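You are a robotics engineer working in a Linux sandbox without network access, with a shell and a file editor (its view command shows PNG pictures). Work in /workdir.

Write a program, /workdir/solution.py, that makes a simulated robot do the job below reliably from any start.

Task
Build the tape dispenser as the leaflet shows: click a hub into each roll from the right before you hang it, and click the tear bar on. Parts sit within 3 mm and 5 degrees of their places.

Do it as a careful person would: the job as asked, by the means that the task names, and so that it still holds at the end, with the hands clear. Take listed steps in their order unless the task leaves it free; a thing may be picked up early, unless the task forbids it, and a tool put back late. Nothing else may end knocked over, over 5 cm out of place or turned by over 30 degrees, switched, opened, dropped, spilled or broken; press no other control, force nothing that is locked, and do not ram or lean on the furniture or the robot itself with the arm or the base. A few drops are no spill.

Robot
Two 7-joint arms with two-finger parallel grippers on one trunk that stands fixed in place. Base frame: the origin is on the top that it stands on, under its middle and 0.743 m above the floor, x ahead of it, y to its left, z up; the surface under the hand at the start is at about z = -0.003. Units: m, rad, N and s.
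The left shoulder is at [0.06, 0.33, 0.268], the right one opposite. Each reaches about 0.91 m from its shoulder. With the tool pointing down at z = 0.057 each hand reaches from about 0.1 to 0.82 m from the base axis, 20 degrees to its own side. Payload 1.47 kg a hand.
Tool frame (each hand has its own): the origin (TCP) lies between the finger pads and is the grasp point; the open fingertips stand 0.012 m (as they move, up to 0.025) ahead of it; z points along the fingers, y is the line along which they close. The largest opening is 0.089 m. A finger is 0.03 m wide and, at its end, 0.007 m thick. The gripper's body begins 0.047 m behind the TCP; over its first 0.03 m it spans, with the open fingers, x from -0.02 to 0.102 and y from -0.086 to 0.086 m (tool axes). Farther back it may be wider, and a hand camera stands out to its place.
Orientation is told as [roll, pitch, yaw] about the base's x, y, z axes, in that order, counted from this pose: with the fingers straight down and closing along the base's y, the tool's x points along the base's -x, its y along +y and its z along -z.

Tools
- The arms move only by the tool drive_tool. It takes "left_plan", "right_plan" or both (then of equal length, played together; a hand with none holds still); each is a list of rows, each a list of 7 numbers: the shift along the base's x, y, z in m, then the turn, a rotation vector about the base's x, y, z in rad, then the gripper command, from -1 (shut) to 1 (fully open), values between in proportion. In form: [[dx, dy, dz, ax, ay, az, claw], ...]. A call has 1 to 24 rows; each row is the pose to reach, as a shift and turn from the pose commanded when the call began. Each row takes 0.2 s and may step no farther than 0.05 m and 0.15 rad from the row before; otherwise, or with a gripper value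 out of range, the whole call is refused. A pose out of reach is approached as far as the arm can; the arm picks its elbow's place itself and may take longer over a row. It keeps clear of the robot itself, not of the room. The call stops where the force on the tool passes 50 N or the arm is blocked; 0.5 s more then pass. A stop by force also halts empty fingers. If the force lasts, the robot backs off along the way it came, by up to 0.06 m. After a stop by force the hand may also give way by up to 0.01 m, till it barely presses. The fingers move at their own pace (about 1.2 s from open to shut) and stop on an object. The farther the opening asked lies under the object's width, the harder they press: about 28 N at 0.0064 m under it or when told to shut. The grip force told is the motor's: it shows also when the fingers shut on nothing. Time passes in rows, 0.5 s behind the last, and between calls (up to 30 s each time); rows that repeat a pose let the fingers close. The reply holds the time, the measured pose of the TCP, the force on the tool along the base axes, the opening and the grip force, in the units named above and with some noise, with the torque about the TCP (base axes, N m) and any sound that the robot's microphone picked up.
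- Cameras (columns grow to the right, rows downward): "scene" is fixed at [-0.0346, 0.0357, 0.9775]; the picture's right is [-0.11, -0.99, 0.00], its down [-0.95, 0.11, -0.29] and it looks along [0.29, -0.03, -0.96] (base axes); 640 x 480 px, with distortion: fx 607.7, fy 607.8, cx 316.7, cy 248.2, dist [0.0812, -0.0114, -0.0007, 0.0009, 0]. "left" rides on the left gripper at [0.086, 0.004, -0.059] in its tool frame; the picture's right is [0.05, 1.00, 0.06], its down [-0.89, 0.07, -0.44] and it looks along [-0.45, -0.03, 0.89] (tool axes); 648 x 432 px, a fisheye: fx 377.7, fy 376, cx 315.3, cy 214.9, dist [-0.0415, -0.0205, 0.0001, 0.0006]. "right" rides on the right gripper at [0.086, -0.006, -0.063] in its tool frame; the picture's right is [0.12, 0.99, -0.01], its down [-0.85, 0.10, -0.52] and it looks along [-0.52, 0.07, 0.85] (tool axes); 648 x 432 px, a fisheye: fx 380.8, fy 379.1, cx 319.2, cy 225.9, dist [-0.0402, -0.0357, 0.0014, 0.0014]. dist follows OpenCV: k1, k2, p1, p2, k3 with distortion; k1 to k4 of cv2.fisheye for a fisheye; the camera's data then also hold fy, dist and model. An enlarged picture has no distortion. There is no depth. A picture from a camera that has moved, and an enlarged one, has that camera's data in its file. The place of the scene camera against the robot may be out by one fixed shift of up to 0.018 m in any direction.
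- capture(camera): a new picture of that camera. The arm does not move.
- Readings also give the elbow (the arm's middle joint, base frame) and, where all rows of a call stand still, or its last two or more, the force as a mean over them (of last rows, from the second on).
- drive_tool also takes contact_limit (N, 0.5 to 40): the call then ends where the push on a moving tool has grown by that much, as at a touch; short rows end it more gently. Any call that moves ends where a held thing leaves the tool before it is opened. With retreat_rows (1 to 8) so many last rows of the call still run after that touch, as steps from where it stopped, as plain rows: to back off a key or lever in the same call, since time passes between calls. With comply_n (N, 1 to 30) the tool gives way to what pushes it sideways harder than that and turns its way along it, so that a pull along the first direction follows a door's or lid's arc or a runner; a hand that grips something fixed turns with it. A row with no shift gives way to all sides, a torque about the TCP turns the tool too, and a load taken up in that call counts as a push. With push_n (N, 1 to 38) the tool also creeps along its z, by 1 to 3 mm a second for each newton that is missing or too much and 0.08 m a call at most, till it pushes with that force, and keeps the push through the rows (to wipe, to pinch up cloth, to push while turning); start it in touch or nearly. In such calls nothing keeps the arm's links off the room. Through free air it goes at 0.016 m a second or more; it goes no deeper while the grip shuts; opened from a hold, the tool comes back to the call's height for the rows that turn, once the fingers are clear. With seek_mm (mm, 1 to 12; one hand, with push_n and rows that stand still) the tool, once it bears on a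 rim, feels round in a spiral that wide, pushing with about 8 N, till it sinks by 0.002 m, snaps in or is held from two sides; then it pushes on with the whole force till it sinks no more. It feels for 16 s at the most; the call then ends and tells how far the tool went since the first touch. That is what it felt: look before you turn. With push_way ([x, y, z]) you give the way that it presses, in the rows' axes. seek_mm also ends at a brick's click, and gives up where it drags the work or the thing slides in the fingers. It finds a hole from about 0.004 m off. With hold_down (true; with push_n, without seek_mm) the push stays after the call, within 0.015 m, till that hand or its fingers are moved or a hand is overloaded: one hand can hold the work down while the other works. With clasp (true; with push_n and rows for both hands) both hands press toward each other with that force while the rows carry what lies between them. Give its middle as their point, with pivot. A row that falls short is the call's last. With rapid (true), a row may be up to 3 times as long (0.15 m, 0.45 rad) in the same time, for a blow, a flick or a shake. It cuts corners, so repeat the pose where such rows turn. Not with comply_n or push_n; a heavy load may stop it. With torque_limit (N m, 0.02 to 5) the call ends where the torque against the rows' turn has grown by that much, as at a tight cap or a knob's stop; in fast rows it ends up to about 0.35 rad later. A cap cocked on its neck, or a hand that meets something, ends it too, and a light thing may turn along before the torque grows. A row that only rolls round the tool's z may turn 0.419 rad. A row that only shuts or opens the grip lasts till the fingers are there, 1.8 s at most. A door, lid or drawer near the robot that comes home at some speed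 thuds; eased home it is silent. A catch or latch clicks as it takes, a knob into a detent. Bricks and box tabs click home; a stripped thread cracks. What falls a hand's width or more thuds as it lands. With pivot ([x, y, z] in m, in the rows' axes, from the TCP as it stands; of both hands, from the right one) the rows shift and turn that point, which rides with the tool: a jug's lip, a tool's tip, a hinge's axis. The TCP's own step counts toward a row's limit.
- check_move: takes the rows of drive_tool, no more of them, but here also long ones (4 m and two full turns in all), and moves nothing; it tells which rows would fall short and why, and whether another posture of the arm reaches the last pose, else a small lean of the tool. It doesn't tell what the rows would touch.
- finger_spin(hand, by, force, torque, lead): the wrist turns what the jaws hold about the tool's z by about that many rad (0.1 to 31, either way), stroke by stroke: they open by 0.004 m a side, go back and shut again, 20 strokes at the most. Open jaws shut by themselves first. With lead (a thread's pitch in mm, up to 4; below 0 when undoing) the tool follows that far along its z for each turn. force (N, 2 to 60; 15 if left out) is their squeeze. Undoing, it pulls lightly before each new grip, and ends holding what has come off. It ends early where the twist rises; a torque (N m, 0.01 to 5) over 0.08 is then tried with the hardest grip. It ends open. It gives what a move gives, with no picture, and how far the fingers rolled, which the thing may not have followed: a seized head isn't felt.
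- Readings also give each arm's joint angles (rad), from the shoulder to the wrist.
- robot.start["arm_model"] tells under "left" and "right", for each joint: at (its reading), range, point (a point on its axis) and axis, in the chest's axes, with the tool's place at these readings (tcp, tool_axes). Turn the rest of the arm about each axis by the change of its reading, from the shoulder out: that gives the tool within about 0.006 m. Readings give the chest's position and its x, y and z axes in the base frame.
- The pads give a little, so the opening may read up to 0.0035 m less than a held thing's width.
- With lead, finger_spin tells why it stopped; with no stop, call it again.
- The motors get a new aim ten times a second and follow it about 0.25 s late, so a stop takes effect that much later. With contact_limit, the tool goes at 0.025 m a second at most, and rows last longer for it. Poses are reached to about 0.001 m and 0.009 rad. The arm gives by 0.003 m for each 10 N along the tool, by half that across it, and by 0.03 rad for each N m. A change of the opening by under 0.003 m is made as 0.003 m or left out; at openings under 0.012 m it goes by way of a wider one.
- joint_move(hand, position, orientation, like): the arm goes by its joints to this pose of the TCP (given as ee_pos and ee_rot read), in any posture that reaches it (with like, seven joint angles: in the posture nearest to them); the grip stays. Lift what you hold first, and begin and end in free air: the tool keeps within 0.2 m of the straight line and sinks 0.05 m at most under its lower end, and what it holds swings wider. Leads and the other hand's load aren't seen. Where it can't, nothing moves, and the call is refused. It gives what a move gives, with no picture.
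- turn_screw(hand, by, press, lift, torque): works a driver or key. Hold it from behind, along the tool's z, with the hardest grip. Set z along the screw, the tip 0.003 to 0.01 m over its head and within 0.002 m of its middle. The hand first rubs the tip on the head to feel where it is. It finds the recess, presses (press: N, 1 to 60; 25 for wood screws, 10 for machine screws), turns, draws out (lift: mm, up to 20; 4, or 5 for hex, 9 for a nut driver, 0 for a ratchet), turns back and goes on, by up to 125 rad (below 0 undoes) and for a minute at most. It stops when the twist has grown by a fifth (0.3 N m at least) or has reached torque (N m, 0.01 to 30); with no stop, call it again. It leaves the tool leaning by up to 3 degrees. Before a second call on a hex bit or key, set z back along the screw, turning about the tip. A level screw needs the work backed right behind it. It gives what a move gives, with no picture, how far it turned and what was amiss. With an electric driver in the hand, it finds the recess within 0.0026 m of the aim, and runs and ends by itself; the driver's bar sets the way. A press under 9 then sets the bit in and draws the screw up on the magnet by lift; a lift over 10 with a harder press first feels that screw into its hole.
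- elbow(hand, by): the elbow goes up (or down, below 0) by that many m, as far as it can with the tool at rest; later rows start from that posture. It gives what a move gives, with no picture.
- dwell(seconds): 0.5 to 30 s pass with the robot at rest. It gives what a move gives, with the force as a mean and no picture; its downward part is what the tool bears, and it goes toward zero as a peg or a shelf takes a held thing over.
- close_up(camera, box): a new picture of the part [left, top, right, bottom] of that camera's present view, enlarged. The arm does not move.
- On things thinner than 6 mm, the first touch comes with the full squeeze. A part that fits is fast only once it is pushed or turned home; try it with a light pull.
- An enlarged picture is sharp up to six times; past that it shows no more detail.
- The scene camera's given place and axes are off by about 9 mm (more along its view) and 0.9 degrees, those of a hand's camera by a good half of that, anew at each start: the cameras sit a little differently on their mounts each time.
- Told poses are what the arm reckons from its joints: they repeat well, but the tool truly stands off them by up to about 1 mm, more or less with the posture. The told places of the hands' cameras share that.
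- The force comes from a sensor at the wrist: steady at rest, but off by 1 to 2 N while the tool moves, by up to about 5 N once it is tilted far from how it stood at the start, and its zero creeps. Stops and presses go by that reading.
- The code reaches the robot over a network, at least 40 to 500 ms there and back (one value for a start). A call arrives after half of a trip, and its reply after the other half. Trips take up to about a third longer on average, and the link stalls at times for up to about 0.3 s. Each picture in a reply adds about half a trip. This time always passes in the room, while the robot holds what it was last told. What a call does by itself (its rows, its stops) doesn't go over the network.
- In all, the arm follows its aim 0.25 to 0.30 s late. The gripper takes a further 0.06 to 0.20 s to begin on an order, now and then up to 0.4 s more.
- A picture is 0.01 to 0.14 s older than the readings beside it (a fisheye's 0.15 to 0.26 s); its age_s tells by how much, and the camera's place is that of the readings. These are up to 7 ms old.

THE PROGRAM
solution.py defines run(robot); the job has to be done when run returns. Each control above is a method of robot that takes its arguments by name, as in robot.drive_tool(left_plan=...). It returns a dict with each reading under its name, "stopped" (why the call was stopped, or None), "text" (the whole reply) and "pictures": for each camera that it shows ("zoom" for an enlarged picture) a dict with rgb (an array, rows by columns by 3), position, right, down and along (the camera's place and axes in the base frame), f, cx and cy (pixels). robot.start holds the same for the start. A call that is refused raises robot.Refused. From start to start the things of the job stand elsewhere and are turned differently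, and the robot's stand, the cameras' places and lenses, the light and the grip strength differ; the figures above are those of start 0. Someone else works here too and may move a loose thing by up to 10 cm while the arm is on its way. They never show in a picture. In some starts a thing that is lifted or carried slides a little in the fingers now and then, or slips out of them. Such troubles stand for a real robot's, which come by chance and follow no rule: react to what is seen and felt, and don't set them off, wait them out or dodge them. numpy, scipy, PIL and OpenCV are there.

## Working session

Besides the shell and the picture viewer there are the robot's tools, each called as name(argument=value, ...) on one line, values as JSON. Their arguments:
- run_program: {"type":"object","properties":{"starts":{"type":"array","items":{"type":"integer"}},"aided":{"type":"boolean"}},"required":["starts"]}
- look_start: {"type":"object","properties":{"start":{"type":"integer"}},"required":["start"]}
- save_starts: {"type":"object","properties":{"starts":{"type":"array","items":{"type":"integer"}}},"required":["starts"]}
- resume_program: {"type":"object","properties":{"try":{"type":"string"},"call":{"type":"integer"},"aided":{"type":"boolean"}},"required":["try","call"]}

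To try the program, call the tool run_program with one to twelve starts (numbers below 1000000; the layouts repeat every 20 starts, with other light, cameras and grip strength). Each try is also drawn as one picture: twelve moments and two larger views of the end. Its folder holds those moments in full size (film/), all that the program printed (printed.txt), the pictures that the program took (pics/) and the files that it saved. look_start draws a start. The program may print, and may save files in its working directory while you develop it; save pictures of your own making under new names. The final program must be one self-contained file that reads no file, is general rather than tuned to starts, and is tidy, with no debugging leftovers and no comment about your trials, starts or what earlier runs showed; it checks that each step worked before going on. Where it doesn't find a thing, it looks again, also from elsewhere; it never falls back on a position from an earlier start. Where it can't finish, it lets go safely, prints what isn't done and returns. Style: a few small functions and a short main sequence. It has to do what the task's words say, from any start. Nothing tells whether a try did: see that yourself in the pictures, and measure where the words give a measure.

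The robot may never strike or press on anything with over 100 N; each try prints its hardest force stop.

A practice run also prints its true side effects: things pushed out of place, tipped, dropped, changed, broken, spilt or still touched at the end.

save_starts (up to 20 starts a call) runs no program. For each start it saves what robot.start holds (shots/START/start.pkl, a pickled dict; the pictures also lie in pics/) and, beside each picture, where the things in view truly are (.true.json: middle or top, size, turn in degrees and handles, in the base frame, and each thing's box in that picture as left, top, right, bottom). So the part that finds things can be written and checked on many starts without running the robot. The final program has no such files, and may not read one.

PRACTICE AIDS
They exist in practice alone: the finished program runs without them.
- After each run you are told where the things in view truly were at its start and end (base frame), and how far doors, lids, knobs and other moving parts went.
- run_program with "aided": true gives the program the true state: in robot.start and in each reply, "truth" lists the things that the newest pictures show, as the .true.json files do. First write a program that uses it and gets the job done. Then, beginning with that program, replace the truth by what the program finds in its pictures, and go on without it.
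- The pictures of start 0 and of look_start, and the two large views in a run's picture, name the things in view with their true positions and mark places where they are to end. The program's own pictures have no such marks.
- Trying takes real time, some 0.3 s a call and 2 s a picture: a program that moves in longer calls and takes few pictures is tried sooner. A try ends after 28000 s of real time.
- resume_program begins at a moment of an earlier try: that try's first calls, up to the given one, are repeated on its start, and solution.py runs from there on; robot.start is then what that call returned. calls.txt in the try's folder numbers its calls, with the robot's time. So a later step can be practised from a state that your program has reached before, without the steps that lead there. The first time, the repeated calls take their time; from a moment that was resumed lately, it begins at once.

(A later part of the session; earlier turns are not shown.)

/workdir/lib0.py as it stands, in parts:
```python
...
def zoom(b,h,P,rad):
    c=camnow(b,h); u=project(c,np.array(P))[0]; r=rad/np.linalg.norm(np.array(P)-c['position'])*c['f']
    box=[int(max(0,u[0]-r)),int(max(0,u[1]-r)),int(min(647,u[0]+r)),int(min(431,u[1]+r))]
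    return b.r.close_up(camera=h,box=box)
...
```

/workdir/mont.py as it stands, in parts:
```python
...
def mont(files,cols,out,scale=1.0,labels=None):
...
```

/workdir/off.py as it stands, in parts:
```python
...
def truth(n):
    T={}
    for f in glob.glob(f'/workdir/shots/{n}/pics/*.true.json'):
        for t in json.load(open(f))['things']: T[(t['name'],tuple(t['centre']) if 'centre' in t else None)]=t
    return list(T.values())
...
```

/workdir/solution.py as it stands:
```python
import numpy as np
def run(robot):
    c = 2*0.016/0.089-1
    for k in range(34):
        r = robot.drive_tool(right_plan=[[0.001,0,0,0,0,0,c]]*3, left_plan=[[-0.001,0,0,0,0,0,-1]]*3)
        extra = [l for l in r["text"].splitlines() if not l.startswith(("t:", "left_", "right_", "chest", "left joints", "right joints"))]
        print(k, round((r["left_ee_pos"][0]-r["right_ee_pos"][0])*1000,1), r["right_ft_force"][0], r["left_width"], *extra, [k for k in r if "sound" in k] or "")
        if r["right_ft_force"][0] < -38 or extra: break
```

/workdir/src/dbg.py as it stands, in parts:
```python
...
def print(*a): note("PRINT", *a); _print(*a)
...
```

```bash
cd /workdir && cat src/5_handling.py src/6_job.py src/t_hub.py src/dbg.py
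```

```text
# ---------------------------------------------------------------- handling

class Worker(Bench):
    """Looks for parts, takes them up and carries them."""

    def clearance(self, tool, opening, *but):
        """How near a gripper at this pose comes to the table, the things on it and the wall."""
        points = apply(tool, gripper(round(opening / MM)).points)
        gaps = [thing.kind.shape.distance(apply(inv(thing.sized()), points)) - 0.012 * (thing is self.leaflet)
                for thing in self.known(*but)]
        return min(*gaps, points[:, 2].min() - self.table + 0.004, 0.08 - apply(inv(self.room), points)[:, 0].max())

    def cost(self, hand, tool, opening, *but):
        if tool[2, 2] > -0.6:
            return np.inf
        clearance = self.clearance(tool, opening, *but) / MM
        return hand.strain(tool) + 0.1 * max(0, 4 - clearance) + 2 * max(0, 0.5 - clearance)

    def way(self, hand, goal):
        """Up, across above everything on the table, and down."""
        height = self.table + 0.15 + max([0] + [hand.pose[2, 3] - part.pose[2, 3] + 0.015
                                                for part in self.parts if part.carrier is hand])
        return [raised(end, max(0, height - end[2, 3])) for end in (hand.pose, goal)] + [goal]

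    def lookout(self, hand, x, y, lean):
        """A pose high over the table, drawn back from the wall if need be."""
        place = np.array([x, y, 0.3])
        yaw = hand.side * max(0, hand.side * hand.middle_yaw(place) - 2.6)
        tool = pose(place, turn(lean) @ turn(Z * yaw) @ DOWN)
        if self.leaflet.pose is not None:
            wrist = apply(inv(self.room) @ tool, -0.3 * Z)
            tool[:3, 3] -= self.room[:3, 0] * max(0, wrist[0] - 0.03)
        return tool

    def park(self, hand, work=None):
        """Puts a hand out of the other's way, with the base in its view."""
        middle = self.base.pose[1, 3]
        out = max(hand.side * middle + 0.33, hand.side * (middle if work is None else work[1]) + 0.25)
        goal = self.lookout(hand, 0.37, hand.side * out, X * hand.side * -0.3)
        if norm(goal - hand.pose) > 0.03:
            hand.go(*self.way(hand, goal))

    def travel(self, hand, goal):
        self.park(hand.mate, goal[:3, 3])
        hand.go(*self.way(hand, goal))

    def choose(self, options):
        """Of options (cost, hand, poses, ...), the cheapest whose poses that hand can reach."""
        for cost, hand, poses, *rest in sorted(options, key=lambda option: option[0])[:40]:
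            if cost < 8:
                self.park(hand.mate, poses[0][:3, 3])
                if all(hand.reaches(*self.way(hand, goal)) for goal in poses):
                    note("chose", hand.name, cost)
                    return hand, poses, *rest
        raise Setback("no hand gets there")

    def survey(self):
        """Calibrates the cameras and finds the leaflet, the base and the parts; gives the pictures."""
        views, middle = [], 0
        for hand in sorted(self.hands, key=lambda hand: hand.side * hand.pose[1, 3]):
            for x, y, pitch in ((0.36, 0.04, 0.05), (0.31, 0.12, 0.4), (0.39, 0.27, 0.4)):
                hand.go(raised(hand.pose, max(0, 0.3 - hand.pose[2, 3])),
                        self.lookout(hand, x, middle + hand.side * y, Y * pitch))
                views.append(hand.photo())
                if len(views) % 3 == 2:
                    calibrate(hand, views[-2:])
                    self.find_leaflet(views)
            if len(views) == 3:
                self.find_base(views)
                middle = self.base.pose[1, 3]
            self.park(hand)
        self.measure_base(views + [hand.photo(self.base.pose[:3, 3], 0.14) for hand in self.hands])
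        for kind in dict.fromkeys(part.kind for part in self.parts):
            self.find(kind, views, (0.31, 0), (0.29, 0.56))
        return views

    def look(self, hand, part):
        return hand.photo(part.pose[:3, 3], part.kind.shape.radius + 0.02)

    def sight(self, part, views):
        if not self.confirm(part, views):
            part.put(None)
            raise Setback(f"the {part.name} is not where it was")

    def reach_for(self, hand, part, hold, opening):
        """Brings the open fingers round a part, which is looked at twice on the way."""
        def tool(back):
            return part.pose @ inv(hold) @ pose(-back * Z)

        depth = fingertip(opening) - apply(part.sized(hold), part.kind.shape.corners)[:, 2].min()
        above = self.way(hand, tool(depth + 0.012))[1]
        aside = max((above @ pose(Y * shift) for shift in (0.06, -0.06)),
                    key=lambda place: -abs(norm(place[:2, 3] - hand.shoulder[:2]) - 0.4))
        hand.claw = 1.0
        self.travel(hand, aside)
        views = [self.look(hand, part)]
        self.sight(part, views)
        hand.claw = 2 * min(opening + 0.03, WIDE_OPEN) / WIDE_OPEN - 1
        hand.go(above, tool(depth + 0.012))
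        self.sight(part, views + [self.look(hand, part)])
        hand.jaws(opening)
        hand.settle(tool(depth + 0.004))
        hand.move(tool(0), step=0.004, contact_limit=6)
        if norm(hand.pose[:3, 3] - tool(0)[:3, 3]) > 0.004:
            raise Setback(f"something is in the way of the {part.name}")

    def pick(self, parts, goals=lambda part: (), hands=None):
        """Takes up the handiest of the parts, in a grip that suits one of its goals; gives it."""
        options = []
        for part, hand in product(parts, hands or self.hands):
            for grip in part.kind.grips:
                opening, local = grip.opening(part.scale), grip.tool(part.scale)
                ends = sorted(((self.cost(hand, goal @ local, opening, part), [goal @ local]) for goal in goals(part)),
                              key=lambda end: end[0])[:4] or [(0, [])]
                for alike in part.alikes():
                    cost = self.cost(hand, alike @ local, opening, part)
                    cost += 0.8 * (hand.side * (part.pose - self.base.pose)[1, 3] < 0)
                    options += [(cost + grip.cost + more, hand, [alike @ local, *end], part, grip, opening) for more, end in ends]
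        hand, (tool, *_), part, grip, opening = self.choose(options)
        self.reach_for(hand, part, inv(tool) @ part.pose, opening)
        self.grasp(hand, part, grip.width)
        hand.go(raised(hand.pose, 0.02), step=0.01)
        return part

    def grasp(self, hand, part, width):
        hand.jaws(0)
        if abs(hand.opening - width * self.unit) > 0.004:
            raise Setback(f"the {part.name} is not between the fingers")
        hold = inv(hand.pose) @ part.pose
        across = hold[:3, 0] * (1, 0, 1) if abs(hold[1, 0]) < 0.7 else Y * np.sign(hold[1, 0])
        part.put(hand.pose @ pose(hold[:3, 3] * (1, 0, 1), turn(swing(hold[:3, 0], across)) @ hold[:3, :3]), hand)

    def check_hold(self, part, views):
        """Sees how a part sits in the fingers now, for it may have slid or dropped out."""
        hand = part.carrier
        sights = self.sights(views, part, 0.2 * MM)
        for sight in sights:
            sight.to_camera = sight.to_camera @ hand.pose
        shifts = grid(span(0.02, 0.002), [0], span(0.02, 0.002) + 0.006)
        turns = [(hand.pose @ pose(axes=turn(Y * angle)) @ part.sized(part.local))[:3, :3] for angle in span(0.5, 0.04)]
        slid = search(views, part.kind.shape, part.kind.colour, turns, apply(hand.pose, part.local[:3, 3] + shifts), 0.002, 2)
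        trials = [part.local] + [inv(hand.pose) @ trial @ pose(axes=np.eye(3) / part.scale) for _, trial in slid]
        fits = [self.fit(part, trial, sights, (0.003, 0.0005, 0.003), (0.02, 0.1, 0.02)) for trial in trials]
        scores = [agreement(counts) for _, counts in fits]
        best = np.argmax(scores) if max(scores) > scores[0] + 0.05 else 0
        found, counts = fits[best]
        note("hold", part.name, scores, [agreement(c) for c in counts], counts[:, 1], (found - part.local)[:3, 3] * 1000, rotvec(found[:3, :3] @ part.local[:3, :3].T))
        if hand.opening < 0.004 or scores[best] < 0.7 * FOUND:
            raise Setback(f"the {part.name} is not in the hand as it should be")
        part.local = found

    def both_views(self, hand, place, radius):
        return [each.photo(place, radius) for each in (hand.mate, hand)]

    def track_base(self, views):
        if not self.confirm(self.base, views):
            raise Setback("the base is not where it was")


# ---------------------------------------------------------------- building

class Builder(Worker):
    def seat(self, place):
        return self.base.pose @ pose(np.array(place) * self.unit)

    def set_in(self, kind, place):
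        """Takes a part of this kind to its place on the base."""
        part = self.pick(self.loose(kind), lambda part: part.alikes(self.seat(place)))
        hand, opening = part.carrier, part.carrier.opening + 0.01
        _, _, seat = self.choose([(self.cost(hand, seat @ inv(part.local), opening, part), hand,
                                   [seat @ inv(part.local)], inv(self.base.pose) @ seat)
                                  for seat in part.alikes(self.seat(place))])

        def tool(height):
            return raised(self.base.pose @ seat @ inv(part.local), height)

        hover = kind.entry * self.unit + 0.006
        self.travel(hand, self.way(hand, tool(hover))[1])
        for _ in range(2):
            views = self.both_views(hand, self.base.pose[:3, 3] + Z * 0.03, 0.16)
            self.track_base(views)
            self.check_hold(part, views)
            hand.move(tool(hover), step=0.005, contact_limit=6)
        hand.settle(tool(hover - 0.003))
        hand.move(tool(0.011), step=0.004, contact_limit=5)
        hand.move(tool(-0.003), step=0.0012, contact_limit=5)
        note("SHORT", part.name, (hand.pose - tool(0))[:3, 3] * 1000)
        if kind is BAR:
            hand.stay(8, push_n=30)
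            note("SHORT", part.name, (hand.pose - tool(0))[:3, 3] * 1000)
        hand.jaws(opening)
        part.put(self.seat(place), self.base)
        hand.go(raised(hand.pose, 0.06), step=0.02)
        hand.jaws(WIDE_OPEN)
        views = self.both_views(hand, self.base.pose[:3, 3] + Z * 0.02, 0.14)
        self.track_base(views)
        self.confirm(part, views)


def run(robot):
    b = Builder(robot)
    order = b.read_leaflet(b.survey())
    roll = b.loose(order[0])[0]
    roll.put(max(roll.alikes(), key=lambda a: a[2, 2] - a[1, 0])); roll.kind = replace(roll.kind, reversible=False)
    b.pick([roll], lambda part: part.alikes(b.seat((-45.8, SLOT_Y, 51))), [b.left])
    hub = b.pick(b.loose(HUB), hands=[b.right])
    M = pose([0.33, 0, b.table + 0.19], turn(Z * pi))
    def tool(part, goal):
        want = np.array([0, -part.carrier.side * 0.87, -0.5])
        return max((a @ inv(part.local) for a in part.alikes(goal)), key=lambda t: t[:3, 2] @ want)
    b.park(b.right)
    b.left.go(*b.way(b.left, tool(roll, M)))
    far = tool(hub, M @ pose(X * 0.055))
    b.right.go(*b.way(b.right, far @ pose(-0.08 * Z)), far)
    for k in range(2):
        views = [b.right.photo((roll.pose + hub.pose)[:3, 3] / 2, 0.09), b.left.photo((roll.pose + hub.pose)[:3, 3] / 2, 0.09)]
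        b.confirm(roll, views); b.confirm(hub, views[::-1])
        rel = inv(roll.pose) @ tool(hub, roll.pose @ pose(X * HUB_HOME * b.unit))
        if k == 0: b.right.go(roll.pose @ pose(X * 0.032) @ rel, step=0.01)
    R = roll.pose; axis = R[:3, 0]
    at = lambda d: R @ pose(X * d * MM) @ rel
    b.right.settle(at(29))
    def rep(tag):
        b.right.stay(3); b.left.reply = b.right.reply
        note(tag, (inv(R) @ b.right.pose @ inv(rel))[:3, 3] * 1000, "roll", (inv(R) @ roll.pose)[:3, 3] * 1000, "F", b.right.read("ft_force") @ R[:3, :3], b.left.read("ft_force") @ R[:3, :3])
    rep("free")
    for d in (24, 21, 18, 15, 12, 9, 7, 5):
        b.right.move(at(d), step=0.0015, contact_limit=15); rep(f"at {d}")
    b.right.jaws(0.052); b.right.go(at(22), step=0.005); b.right.jaws(0.016)
    b.left.photo(roll.pose[:3, 3], 0.07)
    for d in np.arange(16, -4, -1.0):
        b.right.reply = robot.drive_tool(right_plan=[[*map(float, -axis * (0.006 if d == 16 else 0.001)), 0, 0, 0, b.right.claw]] * 2); rep(f"push {d}")
        if abs(b.right.read("ft_force") @ axis) > 34: break
    b.right.go(at(20), at(40), step=0.005); b.right.jaws(WIDE_OPEN); b.right.go(at(40) @ pose(-0.08 * Z), at(-70) @ pose(-0.1 * Z))
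    b.right.photo(roll.pose[:3, 3], 0.07); b.left.photo(roll.pose[:3, 3], 0.07)


# ================= development only
import pickle, time, traceback
LOGF = []; KEYS = set()
T0 = time.time()
def fmt(v):
    if isinstance(v, (float, np.floating)): return f"{v:.3f}"
    if isinstance(v, (np.ndarray, list, tuple)): return "[" + " ".join(fmt(x) for x in v) + "]"
    return str(v)
def note(*a): LOGF.append(" ".join(fmt(v) for v in a).replace(".000 ", " ").replace(".000]", "]"))
class Spy:
    def __init__(s, robot): s.r = robot; s.start = robot.start; s.Refused = robot.Refused; s.n = 0
    def __getattr__(s, name):
        def call(**k):
            s.n += 1
            rep = getattr(s.r, name)(**k)
            if name == "drive_tool":
                h = "left" if "left_plan" in k else "right"
                extra = [l for l in rep["text"].splitlines() if not l.startswith(("t:", "left_", "right_", "chest", "left joints", "right joints"))]
                new = set(rep) - KEYS; KEYS.update(new)
                if new: note('KEYS', str({k: rep[k] for k in new if k not in ('text', 'pictures')})[:600])
                note(f"  #{s.n}", h[0], rep["t"], np.array(rep[h + "_ee_pos"]) * 1000, rep[h + "_ee_rot"], "F", str(rep[h + "_ft_force"]), "w", rep[h + "_width"] * 1000,
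                     "q", str(np.round(rep[h + "_joint angles"], 1).tolist()), {a: b for a, b in k.items() if "plan" not in a} or "", *extra)
            return rep
        return call
VIEWS = []
_init = View.__init__
def _spy_init(self, picture, hand):
    _init(self, picture, hand)
    self.index = len(VIEWS)
    state = [(p.name, [k.shape for k in [BASE,LEAFLET,PLATE,ROLLER,BAR,HUB,YELLOW,SILVER,*WITH_HUB.values()]].index(p.kind.shape), p.scale, p.pose, p.carrier and p.carrier.name) for p in [BENCH[0].base, BENCH[0].leaflet, *BENCH[0].parts]] if BENCH else None
    VIEWS.append(dict(pic={k: v for k, v in picture.items() if k != "rgb"}, hand=hand.name, told=hand.told_mount, mount=hand.mount, opening=hand.opening, state=state, grippers=self.grippers, call=getattr(hand.robot, "n", 0)))
    note("  view", self.index, hand.name)
View.__init__ = _spy_init
BENCH = []
_binit = Bench.__init__
def _spy_bench(self, robot): _binit(self, robot); BENCH[:] = [self]
Bench.__init__ = _spy_bench
_run, _print = run, print
def print(*a): note("PRINT", *a); _print(*a)
def run(robot):
    try: _run(Spy(robot))
    except Exception as e: note(traceback.format_exc()); _print('EXC', repr(e)[:200])
    finally:
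        for p in [BENCH[0].base, *BENCH[0].parts]:
            if p.pose is not None: note("END", p.name, p.pose[:3, 3] * 1000, p.pose[:3, 0], p.scale)
        open("log.txt", "w").write("\n".join(LOGF) + "\n"); pickle.dump(VIEWS, open("views.pkl", "wb"))
        _print("real", round(time.time() - T0), "cpu", round(time.process_time()))
```

```bash
cd /workdir && cat off.py ed.py mont.py; ls runs runs/011_start7; tail -45 runs/011_start7/log.txt | cut -c1-260
```

```text
"""offline harness"""
import os; os.environ['OMP_NUM_THREADS']='1'; os.environ['OPENBLAS_NUM_THREADS']='1'
import glob,pickle,json,sys,time,types
import numpy as np, cv2
cv2.setNumThreads(1)
np.set_printoptions(precision=3,suppress=True,linewidth=200)
src=''.join(open(f).read() for f in sorted(glob.glob('/workdir/src/[1-9]_*.py')))
open('/tmp/sol_off.py','w').write(src)
sys.path.insert(0,'/tmp')
import sol_off as S
from sol_off import *
from mont import mont
def fmt(v):
    if isinstance(v,(float,np.floating)): return f"{v:.3f}"
    if isinstance(v,(np.ndarray,list,tuple)): return "["+" ".join(fmt(x) for x in v)+"]"
    return str(v)
QUIET=[False]
S.note=lambda *a: None if QUIET[0] else print(' '.join(fmt(v) for v in a))
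class FakeRobot:
    def __init__(s,n): s.start=pickle.load(open(f'/workdir/shots/{n%20}/start.pkl','rb'))
def truth(n):
    T={}
    for f in glob.glob(f'/workdir/shots/{n}/pics/*.true.json'):
        for t in json.load(open(f))['things']: T[(t['name'],tuple(t['centre']) if 'centre' in t else None)]=t
    return list(T.values())
def loadrun(run,told=False,only=None):
    n=int(run.split('start')[1]); b=Bench(FakeRobot(n))
    V=pickle.load(open(f'/workdir/runs/{run}/views.pkl','rb'))
    files=sorted(glob.glob(f'/workdir/runs/{run}/pics/*zoom.png'))
    views=[]
    for i,(v,f) in enumerate(zip(V,files)):
        h=b.left if v['hand']=='left' else b.right
        h.told_mount=v['told']; h.mount=v['told'] if told else v['mount']
        if only is not None and i not in only: views.append(None); continue
        h.reply=dict(h.reply); h.reply[h.name+'_width']=v['opening']
        w=View(dict(v['pic'],rgb=cv2.imread(f)[...,::-1]),h); w.grippers=v.get('grippers') or [apply(w.tool,gripper(round(v['opening']/MM)).triangles)]; w.rec=v; w.index=i
        views.append(w)
    return b,views
def setstate(b,view):
    K=[BASE,LEAFLET,PLATE,ROLLER,BAR,HUB,YELLOW,SILVER,*WITH_HUB.values()]; P=[]
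    for name,k,scale,po,carrier in view.rec['state']: p=Part(name,K[k]); p.scale=scale; p.put(po); p.held=carrier; P.append(p)
    b.base,b.leaflet,*b.parts=P
def draw(view,items,up=1,screens=None):
    """items: (shape,to_camera)"""
    im=np.uint8(np.clip(view.image,0,255))[...,::-1].copy()
    im=np.uint8(255*(im/255)**0.7)
    if up!=1: im=cv2.resize(im,None,fx=up,fy=up,interpolation=cv2.INTER_CUBIC)
    for shape,tc in items:
        _,px,nr,rim=outline(view,shape,tc,np.zeros((0,3,3)) if screens is None else screens)
        for p,n,r in zip(px,nr,rim):
            q=(p+.5)*up-.5
            cv2.circle(im,tuple(np.int32(q*16)),10,(0,255,0) if r else (255,0,255),-1,cv2.LINE_AA,4)
    return im
def drawall(b,view,up=1):
    return draw(view,[(p.kind.shape,view.from_world@p.sized()) for p in b.known()],up)
def load6(n):
    import dat
    L,T=dat.load(f'006_start{n}'); b=Bench(FakeRobot(n)); views=[]
    for e in L:
        h=b.left if e['hand']=='left' else b.right
        h.reply=dict(h.reply); h.reply[h.name+'_width']=e['width']
        w=View(e['pic'],h); w.grippers=[apply(w.tool,gripper(round(e['width']/MM)).triangles)]; w.tag=e['tag']; w.width=e['width']; views.append(w)
    return b,views
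def true_scale(T): return np.mean([x['size'][2]/.162 for x in T if 'roller' in x['name']]+[x['size'][0]/.18 for x in T if 'base' in x['name']]+[x['size'][0]/.15 for x in T if 'bar' in x['name']])
def show(b,view,part,size=440,refit=True,pad=25):
    sights=b.sights([view],part); place=part.pose
    if refit: place,c=b.fit(part,place,sights)
    s=sights[0]; shape=part.kind.shape; tc=s.to_camera@part.sized(place)
    sc=agreement(support(s,shape,part.kind.colour,part.sized(place)))
    ch,px,nr,rim=outline(view,shape,tc,s.screens)
    allpx=view.pixels(apply(tc,shape.corners)); lo,hi=allpx.min(0)-pad,allpx.max(0)+pad; k=size/(hi-lo).max(); lo=(lo+hi)/2-size/k/2
    im=cv2.warpAffine(np.uint8(255*(view.image[...,::-1]/255)**0.7),np.array([[k,0,-lo[0]*k],[0,k,-lo[1]*k]]),(size,size),flags=cv2.INTER_CUBIC)
    if len(ch):
        off,cl=view.edges_near(px,nr,4); close=(abs(off)<max(1.0,0.8*MM*view.focal/norm(tc[:3,3])))&(cl>0.15)
        col=view.mask(part.kind.colour)[view.cells(px-2.5*nr)]|shape.trim[ch]
        for p,r,c,o in zip(px,rim,close,col):
            cv2.circle(im,tuple(np.int32((p-lo)*k*16)),20 if r else 6,((0,255,0) if o else (255,128,0)) if c else (0,255,255),-1,cv2.LINE_AA,4)
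    cv2.putText(im,f'v{view.index} {sc:.2f}',(5,size-8),0,0.6,(255,255,255),2)
    return im
def nearest(b,view,name):
    return min([p for p in b.known() if name in p.name],key=lambda p:norm(view.pixels(apply(view.from_world,p.pose[:3,3]))-view.size/2))
def shows(items,cols=3,size=440,refit=True,pad=25):
    ims=[]
    for run,i,name in items:
        n=len(glob.glob(f'/workdir/runs/{run}/pics/*zoom.png')); i%=n
        b,views=loadrun(run,only=[i]); setstate(b,views[i])
        part=[p for p in b.parts if p.held in('left','right')][0] if name=='held' else nearest(b,views[i],name)
        ims.append(show(b,views[i],part,size,refit,pad))
    mont(ims,cols,'/workdir/v/a.png',1)
def sub(f,a,b):
    f='/workdir/src/'+f if '/' not in f else f
    s=open(f).read(); assert s.count(a)==1,(f,a,s.count(a)); open(f,'w').write(s.replace(a,b))
def between(f,a,e,new):
    f='/workdir/src/'+f if '/' not in f else f
    s=open(f).read(); assert s.count(a)==1,(f,a,s.count(a)); i=s.index(a); j=s.index(e,i+len(a)) if e else len(s); open(f,'w').write(s[:i]+new+s[j:])
import cv2,numpy as np,sys
def mont(files,cols,out,scale=1.0,labels=None):
    ims=[]
    for i,f in enumerate(files):
        im=cv2.imread(f) if isinstance(f,str) else f.copy()
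        if scale!=1: im=cv2.resize(im,None,fx=scale,fy=scale,interpolation=cv2.INTER_AREA if scale<1 else cv2.INTER_CUBIC)
        cv2.putText(im,str(labels[i] if labels else i),(5,18),0,0.6,(0,255,255),2)
        ims.append(im)
    h=max(i.shape[0] for i in ims);w=max(i.shape[1] for i in ims)
    rows=(len(ims)+cols-1)//cols
    M=np.zeros((rows*h,cols*w,3),np.uint8)
    for k,im in enumerate(ims):
        M[k//cols*h:k//cols*h+im.shape[0],k%cols*w:k%cols*w+im.shape[1]]=im
    cv2.imwrite(out,M)
if __name__=='__main__':
    mont(sys.argv[4:],int(sys.argv[2]),sys.argv[1],float(sys.argv[3]),[f.split('/')[-1][:-4] for f in sys.argv[4:]])
runs:
002_start1
003_start0
004_start2
005_start2
006_start1
006_start11
006_start2
006_start6
006_start8
006_start9
007_start9
008_start12
008_start17
008_start3
008_start4
008_start7
008_start9
009_start0
009_start3
009_start5
010_start3
010_start7
011_start3
011_start7
012_start3
012_start9
013_start7

runs/011_start7:
calls.txt
film
film.png
log.txt
pics
printed.txt
solution.py
views.pkl
  #107 r 180.600 [298.400 -15.300 193.400] [-1.002 0.040 3.086] F [-3.9, 0.2, 0.9] w 16.500 q [0.6, -0.5, 0.1, 2.8, 1.7, 0.7, -0.6] 
push 6.0 [7.044 -0.008 1.164] roll [-1.724 0.016 0.375] F [3.903 0.691 0.593] [-4.203 -1.347 -0.856]
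  #108 r 181.800 [299 -15.100 193.500] [-1.002 0.040 3.086] F [-4.4, 0.1, 0.9] w 16.500 q [0.6, -0.5, 0.1, 2.8, 1.7, 0.7, -0.6] 
  #109 r 183.200 [299 -15.100 193.500] [-1.002 0.040 3.086] F [-4.4, -0.1, 1.1] w 16.500 q [0.6, -0.5, 0.1, 2.8, 1.7, 0.7, -0.6] 
push 5.0 [6.446 -0.024 1.392] roll [-2.223 -0.036 0.465] F [4.400 1.016 0.430] [-4.900 -1.587 -0.641]
  #110 r 184.300 [299.700 -15.400 193.300] [-1.002 0.040 3.089] F [-5.7, 1.1, 1.4] w 16.500 q [0.6, -0.5, 0.1, 2.8, 1.7, 0.7, -0.6] 
  #111 r 185.700 [299.700 -15.400 193.300] [-1.002 0.040 3.089] F [-5.8, 1.1, 1.4] w 16.500 q [0.6, -0.5, 0.1, 2.8, 1.7, 0.7, -0.6] 
push 4.0 [5.789 -0.087 1.104] roll [-2.743 0.062 0.297] F [5.811 0.677 1.606] [-6.311 -1.471 -1.832]
  #112 r 186.800 [300.500 -14.800 193.600] [-1.002 0.040 3.089] F [-6.5, -0.1, 1.7] w 16.500 q [0.6, -0.5, 0.1, 2.8, 1.7, 0.7, -0.6] 
  #113 r 188.200 [300.500 -14.800 193.600] [-1.002 0.040 3.089] F [-6.5, 0.1, 1.6] w 16.500 q [0.6, -0.5, 0.1, 2.8, 1.7, 0.7, -0.6] 
push 3.0 [4.995 -0.132 1.780] roll [-3.439 -0.042 0.699] F [6.503 1.355 0.837] [-6.601 -2.112 -0.929]
  #114 r 189.400 [300.800 -15 193.600] [-1.002 0.038 3.091] F [-6.9, 0.8, 1.8] w 16.500 q [0.6, -0.5, 0.1, 2.8, 1.7, 0.7, -0.6] 
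  #115 r 190.700 [300.800 -15 193.600] [-1.002 0.038 3.091] F [-6.9, 0.8, 1.8] w 16.500 q [0.6, -0.5, 0.1, 2.8, 1.7, 0.7, -0.6] 
push 2.0 [4.740 -0.101 1.629] roll [-3.746 0.008 0.616] F [6.909 1.177 1.539] [-7.207 -1.934 -1.629]
  #116 r 191.900 [301.500 -14.900 193.400] [-1.002 0.038 3.091] F [-8.1, 0.0, 2.4] w 16.500 q [0.6, -0.5, 0.1, 2.8, 1.7, 0.7, -0.6] 
  #117 r 193.300 [301.500 -14.900 193.400] [-1.002 0.038 3.091] F [-8.0, 0.0, 2.5] w 16.500 q [0.6, -0.5, 0.1, 2.8, 1.7, 0.7, -0.6] 
push 1.0 [4.041 -0.327 1.621] roll [-4.540 -0.211 1.191] F [8.003 2.189 1.190] [-8.303 -2.622 -1.439]
  #118 r 194.400 [302 -15.100 193.400] [-1.002 0.039 3.093] F [-8.9, 0.6, 2.8] w 16.500 q [0.6, -0.5, 0.1, 2.8, 1.7, 0.7, -0.6] 
  #119 r 195.800 [302 -15.100 193.400] [-1.002 0.039 3.093] F [-9.0, 0.7, 2.7] w 16.500 q [0.6, -0.5, 0.1, 2.8, 1.7, 0.7, -0.6] 
push 0.0 [3.563 -0.232 1.508] roll [-5.053 -0.162 1.110] F [9.009 2.013 1.888] [-9.109 -2.582 -2.102]
  #120 r 196.900 [302.700 -15 193.500] [-1.003 0.038 3.094] F [-10.2, 1.0, 3.2] w 16.500 q [0.6, -0.4, 0.1, 2.8, 1.7, 0.7, -0.6] 
  #121 r 198.300 [302.800 -15 193.500] [-1.003 0.038 3.094] F [-10.2, 1.1, 3.2] w 16.500 q [0.6, -0.4, 0.1, 2.8, 1.7, 0.7, -0.6] 
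push -1.0 [2.787 -0.223 1.677] roll [-5.772 -0.028 1.080] F [10.213 2.248 2.475] [-10.312 -2.781 -2.553]
  #122 r 199.400 [303.400 -14.800 193.300] [-1.003 0.038 3.096] F [-11.1, 1.1, 3.6] w 16.500 q [0.6, -0.4, 0.1, 2.8, 1.6, 0.7, -0.6] 
  #123 r 200.800 [303.400 -14.800 193.300] [-1.003 0.038 3.096] F [-10.9, 1.1, 3.6] w 16.500 q [0.6, -0.4, 0.1, 2.8, 1.6, 0.7, -0.6] 
push -2.0 [2.221 -0.523 1.797] roll [-6.271 -0.167 1.120] F [10.914 2.596 2.670] [-11.113 -3.130 -2.747]
  #124 r 202 [303.800 -14.700 193.200] [-1.003 0.038 3.096] F [-11.6, 0.8, 3.8] w 16.500 q [0.6, -0.4, 0.1, 2.8, 1.6, 0.7, -0.6] 
  #125 r 203.300 [303.800 -14.600 193.200] [-1.003 0.038 3.096] F [-11.5, 0.7, 3.9] w 16.500 q [0.6, -0.4, 0.1, 2.8, 1.6, 0.7, -0.6] 
push -3.0 [1.822 -0.712 1.923] roll [-6.882 -0.529 1.148] F [11.511 3.059 2.470] [-11.610 -3.455 -2.584]
  #126 r 206.200 [270.800 -17 192.900] [-1.005 0.037 3.067] F [0.3, 0.1, 0.3] w 16.500 q [0.6, -0.6, 0.2, 2.9, 1.7, 0.7, -0.6] 
  #127 r 208.500 [270.700 -16.900 192.800] [-1.005 0.037 3.067] F [0.3, 0.2, 0.3] w 88.900 q [0.6, -0.6, 0.2, 2.9, 1.7, 0.7, -0.6] 
  #128 r 210.500 [368.400 -101 246.200] [-0.998 0.038 3.087] F [0.2, 0.0, 0.5] w 88.900 q [0.4, -0.5, -0.2, 2.7, 1.2, 0.9, -0.5] 
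  view 17 right
  view 18 left
END base [270.657 -6.930 14.069] [-0.848 0.529 0] 1.025
END side plate [429.407 158.919 40.506] [0.262 0.965 -0.003] 1.025
END side plate [441.549 181.536 40.463] [0.204 0.979 0.006] 1.025
END side plate [450.166 254.998 40.419] [0.411 0.912 -0.003] 1.025
END side plate [462.995 282.923 40.303] [0.207 0.978 0.010] 1.025
END tear bar [293.138 210.566 10.127] [-0.397 -0.918 0.001] 1.025
END guide roller [356.352 226.460 16.177] [0.207 0.978 -0.009] 1.025
END yellow roll [234.479 -209.134 44.520] [0.088 0.996 -0.003] 1.025
END silver roll [337.784 0.118 185.214] [-1 -0.004 -0.004] 1.025
END hub [345.207 -328.163 30.078] [0.093 0.996 -0.007] 1.025
END hub [391.265 -85.700 238.375] [-1 0.005 0.001] 1.025
```

```bash
cd /workdir && tail -30 runs/011_start7/calls.txt | cut -c1-250; cat shots/0/pics/*scene*.true.json | head -80; ls shots/0 shots/0/pics
```

```text
101 173.1 s drive_tool
102 174.2 s drive_tool
103 175.6 s drive_tool
104 176.8 s drive_tool
105 178.1 s drive_tool
106 179.3 s drive_tool
107 180.6 s drive_tool
108 181.8 s drive_tool
109 183.2 s drive_tool
110 184.3 s drive_tool
111 185.7 s drive_tool
112 186.8 s drive_tool
113 188.2 s drive_tool
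114 189.4 s drive_tool
115 190.7 s drive_tool
116 191.9 s drive_tool
117 193.3 s drive_tool
118 194.4 s drive_tool
119 195.8 s drive_tool
120 196.9 s drive_tool
121 198.3 s drive_tool
122 199.4 s drive_tool
123 200.8 s drive_tool
124 202.0 s drive_tool
125 203.3 s drive_tool
126 206.2 s drive_tool
127 208.5 s drive_tool
128 210.5 s drive_tool
129 210.7 s close_up
130 211.1 s close_up
{"time_s": 0.0, "things": [{"name": "tape dispenser base", "centre": [0.278, -0.043, 0.021], "size": [0.177, 0.177, 0.047], "yaw": 19.0, "tilt": 0, "foot_top_z": [-0.003, 0.044], "box": [268, 173, 404, 302]}, {"name": "side plate", "centre": [0.371, 0.329, 0.04], "size": [0.008, 0.079, 0.074], "yaw": 88.0, "tilt": 0, "foot_top_z": [0.003, 0.077], "box": [97, 170, 117, 225]}, {"name": "side plate", "centre": [0.36, 0.26, 0.04], "size": [0.008, 0.079, 0.074], "yaw": 96.0, "tilt": 0, "foot_top_z": [0.003, 0.077], "box": [140, 173, 160, 227]}, {"name": "side plate", "centre": [0.367, 0.231, 0.04], "size": [0.008, 0.079, 0.074], "yaw": 88.0, "tilt": 0, "foot_top_z": [0.003, 0.077], "box": [160, 168, 176, 222]}, {"name": "side plate", "centre": [0.367, 0.167, 0.04], "size": [0.008, 0.079, 0.074], "yaw": 88.0, "tilt": 0, "foot_top_z": [0.003, 0.077], "box": [199, 164, 212, 219]}, {"name": "guide roller", "centre": [0.279, 0.259, 0.019], "size": [0.016, 0.016, 0.159], "yaw": 178.0, "tilt": 90, "foot_top_z": [0.009, 0.028], "box": [106, 242, 204, 256]}, {"name": "silver reflective tape roll", "centre": [0.356, -0.219, 0.042], "size": [0.079, 0.079, 0.025], "yaw": 7.0, "tilt": 90, "foot_top_z": [0.001, 0.084], "box": [421, 152, 451, 201]}, {"name": "yellow reflective tape roll", "centre": [0.243, -0.232, 0.042], "size": [0.079, 0.079, 0.025], "yaw": 7.0, "tilt": 90, "foot_top_z": [0.001, 0.084], "box":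 [439, 214, 470, 265]}, {"name": "tear bar", "centre": [0.231, 0.257, 0.017], "size": [0.147, 0.018, 0.028], "yaw": 84.0, "tilt": 0, "foot_top_z": [0.003, 0.032], "box": [109, 271, 204, 285]}, {"name": "tape hub", "centre": [0.368, -0.321, 0.029], "size": [0.043, 0.043, 0.057], "yaw": -173.0, "tilt": 90, "foot_top_z": [0.004, 0.055], "box": [476, 156, 510, 181]}, {"name": "tape hub", "centre": [0.255, -0.334, 0.029], "size": [0.043, 0.043, 0.057], "yaw": 7.0, "tilt": 90, "foot_top_z": [0.004, 0.055], "box": [495, 218, 531, 243]}, {"name": "tape dispenser leaflet", "centre": [0.561, -0.001, 0.13], "size": [0.42, 0.193, 0.265], "yaw": -91.0, "tilt": 0, "foot_top_z": [-0.003, 0.262], "box": [166, -1, 431, 148]}, {"name": "dispenser parts tray", "centre": [0.304, 0.258, 0.01], "size": [0.226, 0.246, 0.026], "yaw": -92.0, "tilt": 0, "foot_top_z": [-0.003, 0.023], "box": [84, 167, 226, 313]}, {"name": "reflective tape tray", "centre": [0.306, -0.279, 0.015], "size": [0.216, 0.246, 0.035], "yaw": -83.0, "tilt": 0, "foot_top_z": [-0.003, 0.032], "box": [393, 133, 555, 290]}, {"name": "small orange t-shirt", "centre": [0.478, 0.537, 0.032], "corners": [[0.415, 0.485, 0.007], [0.552, 0.431, 0.003], [0.57, 0.589, 0.008], [0.405, 0.623, 0.011]], "top_z": 0.105, "own_corners": [[0.448, 0.53, 0.002], [0.474, 0.52, 0.002], [0.539, 0.45, 0.002], [0.469, 0.638, 0.002]], "lies_open": 0.2, "neck": [0.522, 0.564, 0.003], "box": [-19, 104, 49, 199]}, {"name": "ironing tub", "centre": [0.39, 0.543, 0.034], "size": [0.249, 0.387, 0.074], "yaw": -93.0, "tilt": 0, "foot_top_z": [-0.003, 0.071], "box": [-19, 77, 68, 317]}]}shots/0:
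pics
start.pkl

shots/0/pics:
000_left.json
000_left.png
000_left.true.json
000_right.json
000_right.png
000_right.true.json
000_scene.json
000_scene.png
000_scene.true.json
```

View /workdir/start0/pics/000_scene.png

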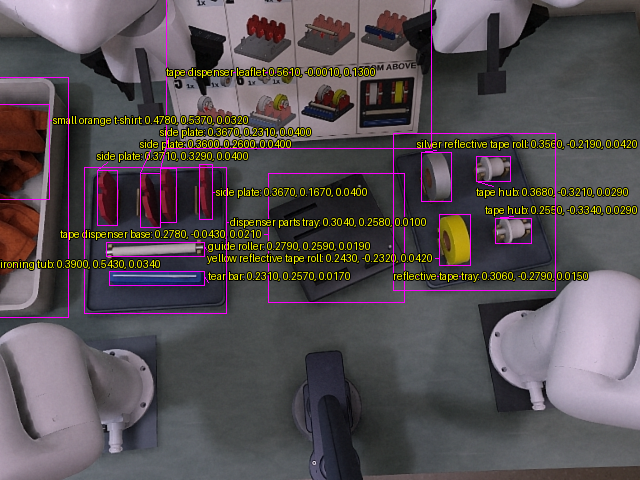

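```bash
cd /workdir && python3 -c "
from off import *
for n in range(20):
    T=truth(n)
    tray=[t['yaw'] for t in T if 'tape tray' in t['name']]
    print(n,tray,[(t['name'][:6],t['yaw'],t['tilt']) for t in T if 'tape roll' in t['name'] or 'hub' in t['name']], [t['yaw'] for t in T if 'base' in t['name']])
"; grep -il "sound\|click" runs/*/log.txt runs/*/printed.txt; grep KEYS runs/011_start7/log.txt runs/009_start5/log.txt | cut -c1-700; sed -n '/^def run/,/^# ======/p' runs/013_start7/solution.py | head -30; cat runs/013_start7/printed.txt | tail -40 | cut -c1-200
```

```text
0 [-83.0] [('silver', 7.0, 90), ('yellow', 7.0, 90), ('tape h', -173.0, 90), ('tape h', 7.0, 90)] [19.0]
1 [-94.0] [('yellow', -3.0, 90), ('silver', -4.0, 90), ('tape h', -4.0, 90), ('tape h', -4.0, 90)] [164.0]
2 [-96.0] [('silver', 174.0, 90), ('yellow', 174.0, 90), ('tape h', 174.0, 90), ('tape h', 174.0, 90)] [101.0]
3 [-97.0] [('silver', 173.0, 90), ('yellow', 172.0, 90), ('tape h', 173.0, 90), ('tape h', 173.0, 90)] [-84.0]
4 [-80.0] [('silver', 10.0, 90), ('yellow', 10.0, 90), ('tape h', 10.0, 90), ('tape h', 10.0, 90)] [11.0]
5 [-82.0] [('silver', 8.0, 90), ('yellow', 8.0, 90), ('tape h', 8.0, 90), ('tape h', 8.0, 90)] [104.0]
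6 [-83.0] [('silver', 7.0, 90), ('yellow', 7.0, 90), ('tape h', -173.0, 90), ('tape h', -173.0, 90)] [-175.0]
7 [-95.0] [('silver', -5.0, 90), ('yellow', -5.0, 90), ('tape h', -5.0, 90), ('tape h', 175.0, 90)] [148.0]
8 [-99.0] [('silver', 171.0, 90), ('yellow', 171.0, 90), ('tape h', 171.0, 90), ('tape h', 171.0, 90)] [114.0]
9 [] [('silver', -31.0, 90), ('yellow', -31.0, 90), ('tape h', -31.0, 90), ('tape h', -31.0, 90)] [-149.0]
10 [-88.0] [('yellow', 2.0, 90), ('silver', 2.0, 90), ('tape h', 2.0, 90), ('tape h', 2.0, 90)] [-72.0]
11 [-80.0] [('silver', -170.0, 90), ('yellow', 10.0, 90), ('tape h', -170.0, 90), ('tape h', -170.0, 90)] [10.0]
12 [-81.0] [('silver', -171.0, 90), ('yellow', -172.0, 90), ('tape h', -171.0, 90), ('tape h', -171.0, 90)] [2.0]
13 [-102.0] [('silver', 168.0, 90), ('yellow', 168.0, 90), ('tape h', -12.0, 90), ('tape h', -12.0, 90)] [-95.0]
14 [-100.0] [('yellow', -9.0, 90), ('silver', 171.0, 90), ('tape h', -10.0, 90), ('tape h', -9.0, 90)] [-12.0]
15 [-88.0] [('silver', 2.0, 90), ('yellow', 1.0, 90), ('tape h', 2.0, 90), ('tape h', 2.0, 90)] [40.0]
16 [-99.0] [('silver', 171.0, 90), ('yellow', 171.0, 90), ('tape h', -9.0, 90), ('tape h', -9.0, 90)] [-97.0]
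17 [-97.0] [('silver', 173.0, 90), ('yellow', -7.0, 90), ('tape h', -7.0, 90), ('tape h', -7.0, 90)] [83.0]
18 [-87.0] [('silver', -177.0, 90), ('yellow', -177.0, 90), ('tape h', -177.0, 90), ('tape h', -177.0, 90)] [-81.0]
19 [-93.0] [('silver', -3.0, 90), ('yellow', -3.0, 90), ('tape h', 177.0, 90), ('tape h', 177.0, 90)] [-115.0]
runs/011_start7/log.txt:KEYS {'right_ft_force': [0.1, -0.1, 0.1], 'right_grasp_force': 0.1, 'right_ee_rot': [-0.002, 0.051, 0.0], 'left_joint angles': [1.133, -0.597, -0.469, 2.206, -0.258, 1.484, -2.384], 'right_joint angles': [0.939, -0.18, -0.171, 2.018, 0.003, 1.339, -2.372], 'left_width': 0.0889, 'right_width': 0.0889, 'stopped': None, 't': 2.1, 'right_wrist_torque': [0.03, 0.01, 0.0], 'right_elbow': [0.0659, -0.336, 0.566], 'right_ee_pos': [0.3596, -0.0395, 0.2998], "right joints allow a turn about the tool's z of": [5.411, -0.698], 'chest axes': [[1.0, 0.0, 0.0], [0.0, 1.0, 0.0], [0.0, 0.0, 1.0]], 'left_ee_rot': [0
runs/011_start7/log.txt:KEYS {'right_mean force': [0.19, -0.37, 0.02], 'left_mean force': [0.06, 0.1, 0.0]}
runs/011_start7/log.txt:KEYS {"left joints allow a turn about the tool's z of": [0.698, -5.411]}
runs/009_start5/log.txt:KEYS {'left_ft_force': [-0.1, -0.1, -0.2], 'right_width': 0.0888, 'right_grasp_force': 0.1, 'right_ft_force': [0.1, 0.0, 0.0], 'stopped': None, 'right_ee_pos': [0.4169, -0.2016, 0.2435], 'left_elbow': [0.0852, 0.3559, 0.563], 'right_joint angles': [1.147, -0.424, -0.707, 2.306, -0.291, 1.182, -2.541], 'right_elbow': [0.0561, -0.4211, 0.552], "left joints allow a turn about the tool's z of": [1.571, -5.411], 'left_width': 0.0888, 'chest position': [-0.0, 0.0, 0.2679], 'left_ee_rot': [0.002, 0.051, -0.003], 'left_joint angles': [1.407, -0.22, -0.592, 2.019, -0.089, 1.342, -2.295], 'right_ee_rot': [0.
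runs/009_start5/log.txt:KEYS {'right_mean force': [0.12, -0.18, 0.03], 'left_mean force': [-0.06, 0.07, -0.03]}
runs/009_start5/log.txt:KEYS {"right joints allow a turn about the tool's z of": [5.585, -1.745]}
runs/009_start5/log.txt:KEYS {'stopped in row 13 (left hand)': "the force on the tool changed by as much as was asked; the commanded pose now lies on the row's line, as far along as the tool got"}
runs/009_start5/log.txt:KEYS {'stopped in row 12 (left hand)': "the force on the tool changed by as much as was asked; the commanded pose now lies on the row's line, as far along as the tool got"}
def run(robot):
    c = 2*0.016/0.089-1
    for k in range(34):
        r = robot.drive_tool(right_plan=[[0.001,0,0,0,0,0,c]]*3, left_plan=[[-0.001,0,0,0,0,0,-1]]*3)
        extra = [l for l in r["text"].splitlines() if not l.startswith(("t:", "left_", "right_", "chest", "left joints", "right joints"))]
        print(k, round((r["left_ee_pos"][0]-r["right_ee_pos"][0])*1000,1), r["right_ft_force"][0], r["left_width"], *extra, [k for k in r if "sound" in k] or "")
        if r["right_ft_force"][0] < -38 or extra: break
0 33.3 -13.6 0.0816 
1 33.4 -15.2 0.0816 
2 33.3 -16.0 0.0816 
3 33.2 -17.6 0.0816 
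4 33.2 -20.0 0.0816 
5 33.0 -21.3 0.0816 
6 33.0 -22.4 0.0816 
7 33.1 -23.9 0.0816 
8 32.9 -24.7 0.0816 
9 32.6 -26.5 0.0816 
10 32.6 -28.1 0.0816 
11 32.6 -29.6 0.0816 
12 32.6 -31.4 0.0816 
13 32.6 -32.9 0.0816 
14 32.1 -34.4 0.0816 
15 32.1 -36.6 0.0816 
16 32.0 -37.8 0.0816 
17 31.9 -39.7 0.0816 
```

```bash
cd /workdir && cat > solution.py <<'E'
def run(robot):
    c = 2*0.016/0.089-1
    def rep(tag, r):
        extra = [l for l in r["text"].splitlines() if not l.startswith(("t:", "left_", "right_", "chest", "left joints", "right joints"))]
        print(tag, round((r["left_ee_pos"][0]-r["right_ee_pos"][0])*1000,1), r["right_ft_force"], r["right_width"], *extra)
    def mv(d, claw, n=3, **k): return robot.drive_tool(right_plan=[[d,0,0,0,0,0,claw]]*n, **k)
    rep("back", mv(-0.0155, c))
    rep("close", mv(0, -1))
    for k in range(5): rep("pull", mv(-0.0015, -1))
    rep("again", mv(0.0075, -1))
    rep("open", mv(0, c))
    r = mv(0, c, 24, push_n=38, push_way=[1,0,0], seek_mm=1)
    rep("seek", r); print(r["text"])
    for k in range(30):
        r = mv(-0.003, c)
        if r["right_ft_force"][0] > -1.5: break
    rep("back", r)
    rep("close", mv(0, -1))
    for k in range(5): rep("pull", mv(-0.0015, -1))
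E
```

```text
(no output)
```

resume_program(try="011_start7", call=125)

```text
start 7: the program ran to its end; ended at 241 s after 17 calls; force stops 0; side effects: td roll silver is still touched; td hub1 is still touched; picture: runs/014_start7/film.png
truly, at the start (base frame, m): tape dispenser base middle [0.271, -0.007, 0.021], turned 148.0 degrees; side plate middle [0.462, 0.283, 0.041], turned 78.0 degrees; side plate middle [0.45, 0.255, 0.041], turned 65.0 degrees; side plate middle [0.441, 0.182, 0.041], turned 78.0 degrees; side plate middle [0.429, 0.16, 0.041], turned 75.0 degrees; guide roller middle [0.356, 0.226, 0.019], turned 168.0 degrees; silver reflective tape roll middle [0.354, -0.219, 0.043], turned -5.0 degrees; yellow reflective tape roll middle [0.235, -0.209, 0.043], turned -5.0 degrees; tear bar middle [0.294, 0.211, 0.011], turned -113.0 degrees; tape hub middle [0.345, -0.327, 0.03], turned -5.0 degrees; tape hub middle [0.227, -0.317, 0.03], turned 175.0 degrees; tape dispenser leaflet middle [0.574, -0.063, 0.129], turned -100.0 degrees; reflective tape tray middle [0.29, -0.27, 0.014], turned -95.0 degrees; dispenser parts tray middle [0.381, 0.221, 0.009], turned -102.0 degrees
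truly, at the end (base frame, m): tape dispenser base middle [0.271, -0.007, 0.021], turned 148.0 degrees; side plate middle [0.462, 0.283, 0.041], turned 78.0 degrees; side plate middle [0.45, 0.255, 0.041], turned 65.0 degrees; side plate middle [0.441, 0.182, 0.041], turned 78.0 degrees; side plate middle [0.429, 0.16, 0.041], turned 75.0 degrees; guide roller middle [0.356, 0.226, 0.019], turned 168.0 degrees; silver reflective tape roll middle [0.359, 0.005, 0.19], turned -85.0 degrees; yellow reflective tape roll middle [0.235, -0.209, 0.043], turned -5.0 degrees; tear bar middle [0.294, 0.211, 0.011], turned -113.0 degrees; tape hub middle [0.345, -0.327, 0.03], turned -5.0 degrees; tape hub middle [0.348, 0.004, 0.191], turned 95.0 degrees; tape dispenser leaflet middle [0.574, -0.063, 0.129], turned -100.0 degrees; dispenser parts tray middle [0.381, 0.221, 0.009], turned -102.0 degrees; reflective tape tray middle [0.29, -0.27, 0.014], turned -95.0 degrees
back 37.4 [0.2, 0.2, 0.2] 0.0165
close 37.5 [0.2, 0.3, 0.3] 0.0099
pull 39.4 [0.4, 0.1, 0.4] 0.0099
pull 40.4 [0.4, 0.0, 0.3] 0.0099
pull 42.6 [0.2, 0.0, 0.5] 0.0099
pull 43.6 [0.5, -0.1, 0.4] 0.0099
pull 45.5 [0.5, -0.1, 0.4] 0.0099
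again 37.3 [0.1, -0.1, 0.3] 0.0099
open 37.3 [0.2, 0.0, 0.2] 0.0161
seek 29.7 [-0.8, -0.1, 0.3] 0.0161 the right tool went since the first touch: [0.0283, 0.0014, 0.0094] stopped in row 24 (right hand): it sank and bears again, or is held from two sides; the commanded pose is now the measured one
t: 230.7
left_ee_pos: [0.3582, 0.0113, 0.193]
left_ee_rot: [-1.061, -0.007, 0.075]
left_ft_force: [1.2, 0.3, -0.7]
left_mean force: [19.43, 0.49, -1.23]
left_wrist_torque: [0.08, 0.04, 0.0]
left_width: 0.0816
left_grasp_force: 27.6
left_joint angles: [1.888, -0.967, -1.396, 2.829, 0.122, -0.037, -2.887]
left_elbow: [0.183, 0.5379, 0.442]
right_ee_pos: [0.3285, -0.0142, 0.2025]
right_ee_rot: [-1.002, -0.017, -3.023]
right_ft_force: [-0.8, -0.1, 0.3]
right_mean force: [-19.0, -0.19, 0.65]
right_wrist_torque: [-0.06, 0.01, 0.02]
right_width: 0.0161
right_grasp_force: 0.7
right_joint angles: [0.476, -0.284, 0.019, 2.653, 1.374, 0.935, -0.602]
right_elbow: [0.0311, -0.3441, 0.5641]
right joints allow a turn about the tool's z of: [3.665, -2.443]
the right tool went since the first touch: [0.0283, 0.0014, 0.0094]
chest position: [0.0002, -0.0001, 0.268]
chest axes: [[1.0, 0.0, 0.0], [0.0, 1.0, 0.0], [0.0, 0.0, 1.0]]
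stopped in row 24 (right hand): it sank and bears again, or is held from two sides; the commanded pose is now the measured one
back 32.7 [0.3, 0.1, 0.4] 0.0161
close 32.6 [0.6, -2.2, 0.4] 0.0103
pull 32.9 [1.5, -2.8, 0.3] 0.0103
pull 33.9 [2.0, -2.9, 0.4] 0.0103
pull 34.9 [2.2, -3.0, 0.3] 0.0103
pull 37.5 [2.0, -2.8, 0.4] 0.0103
pull 38.7 [2.0, -2.8, 0.4] 0.0103
```

```bash
cd /workdir && ls runs/011_start7/pics | tail -12; grep -n "view" runs/011_start7/log.txt | tail -12; python3 -c "
from mont import *; import glob
f=sorted(glob.glob('runs/011_start7/pics/*zoom.png'))
mont([f[i] for i in (8,9,12,13,16,18)],3,'v/a.png',0.7)"
```

```text
071_zoom.json
071_zoom.png
073_zoom.json
073_zoom.png
074_zoom.json
074_zoom.png
103_zoom.json
103_zoom.png
153_zoom.json
153_zoom.png
154_zoom.json
154_zoom.png
24:  view 7 right
40:  view 8 left
43:  view 9 left
64:  view 10 right
67:  view 11 right
80:  view 12 right
81:  view 13 left
85:  view 14 right
86:  view 15 left
121:  view 16 left
185:  view 17 right
186:  view 18 left
```

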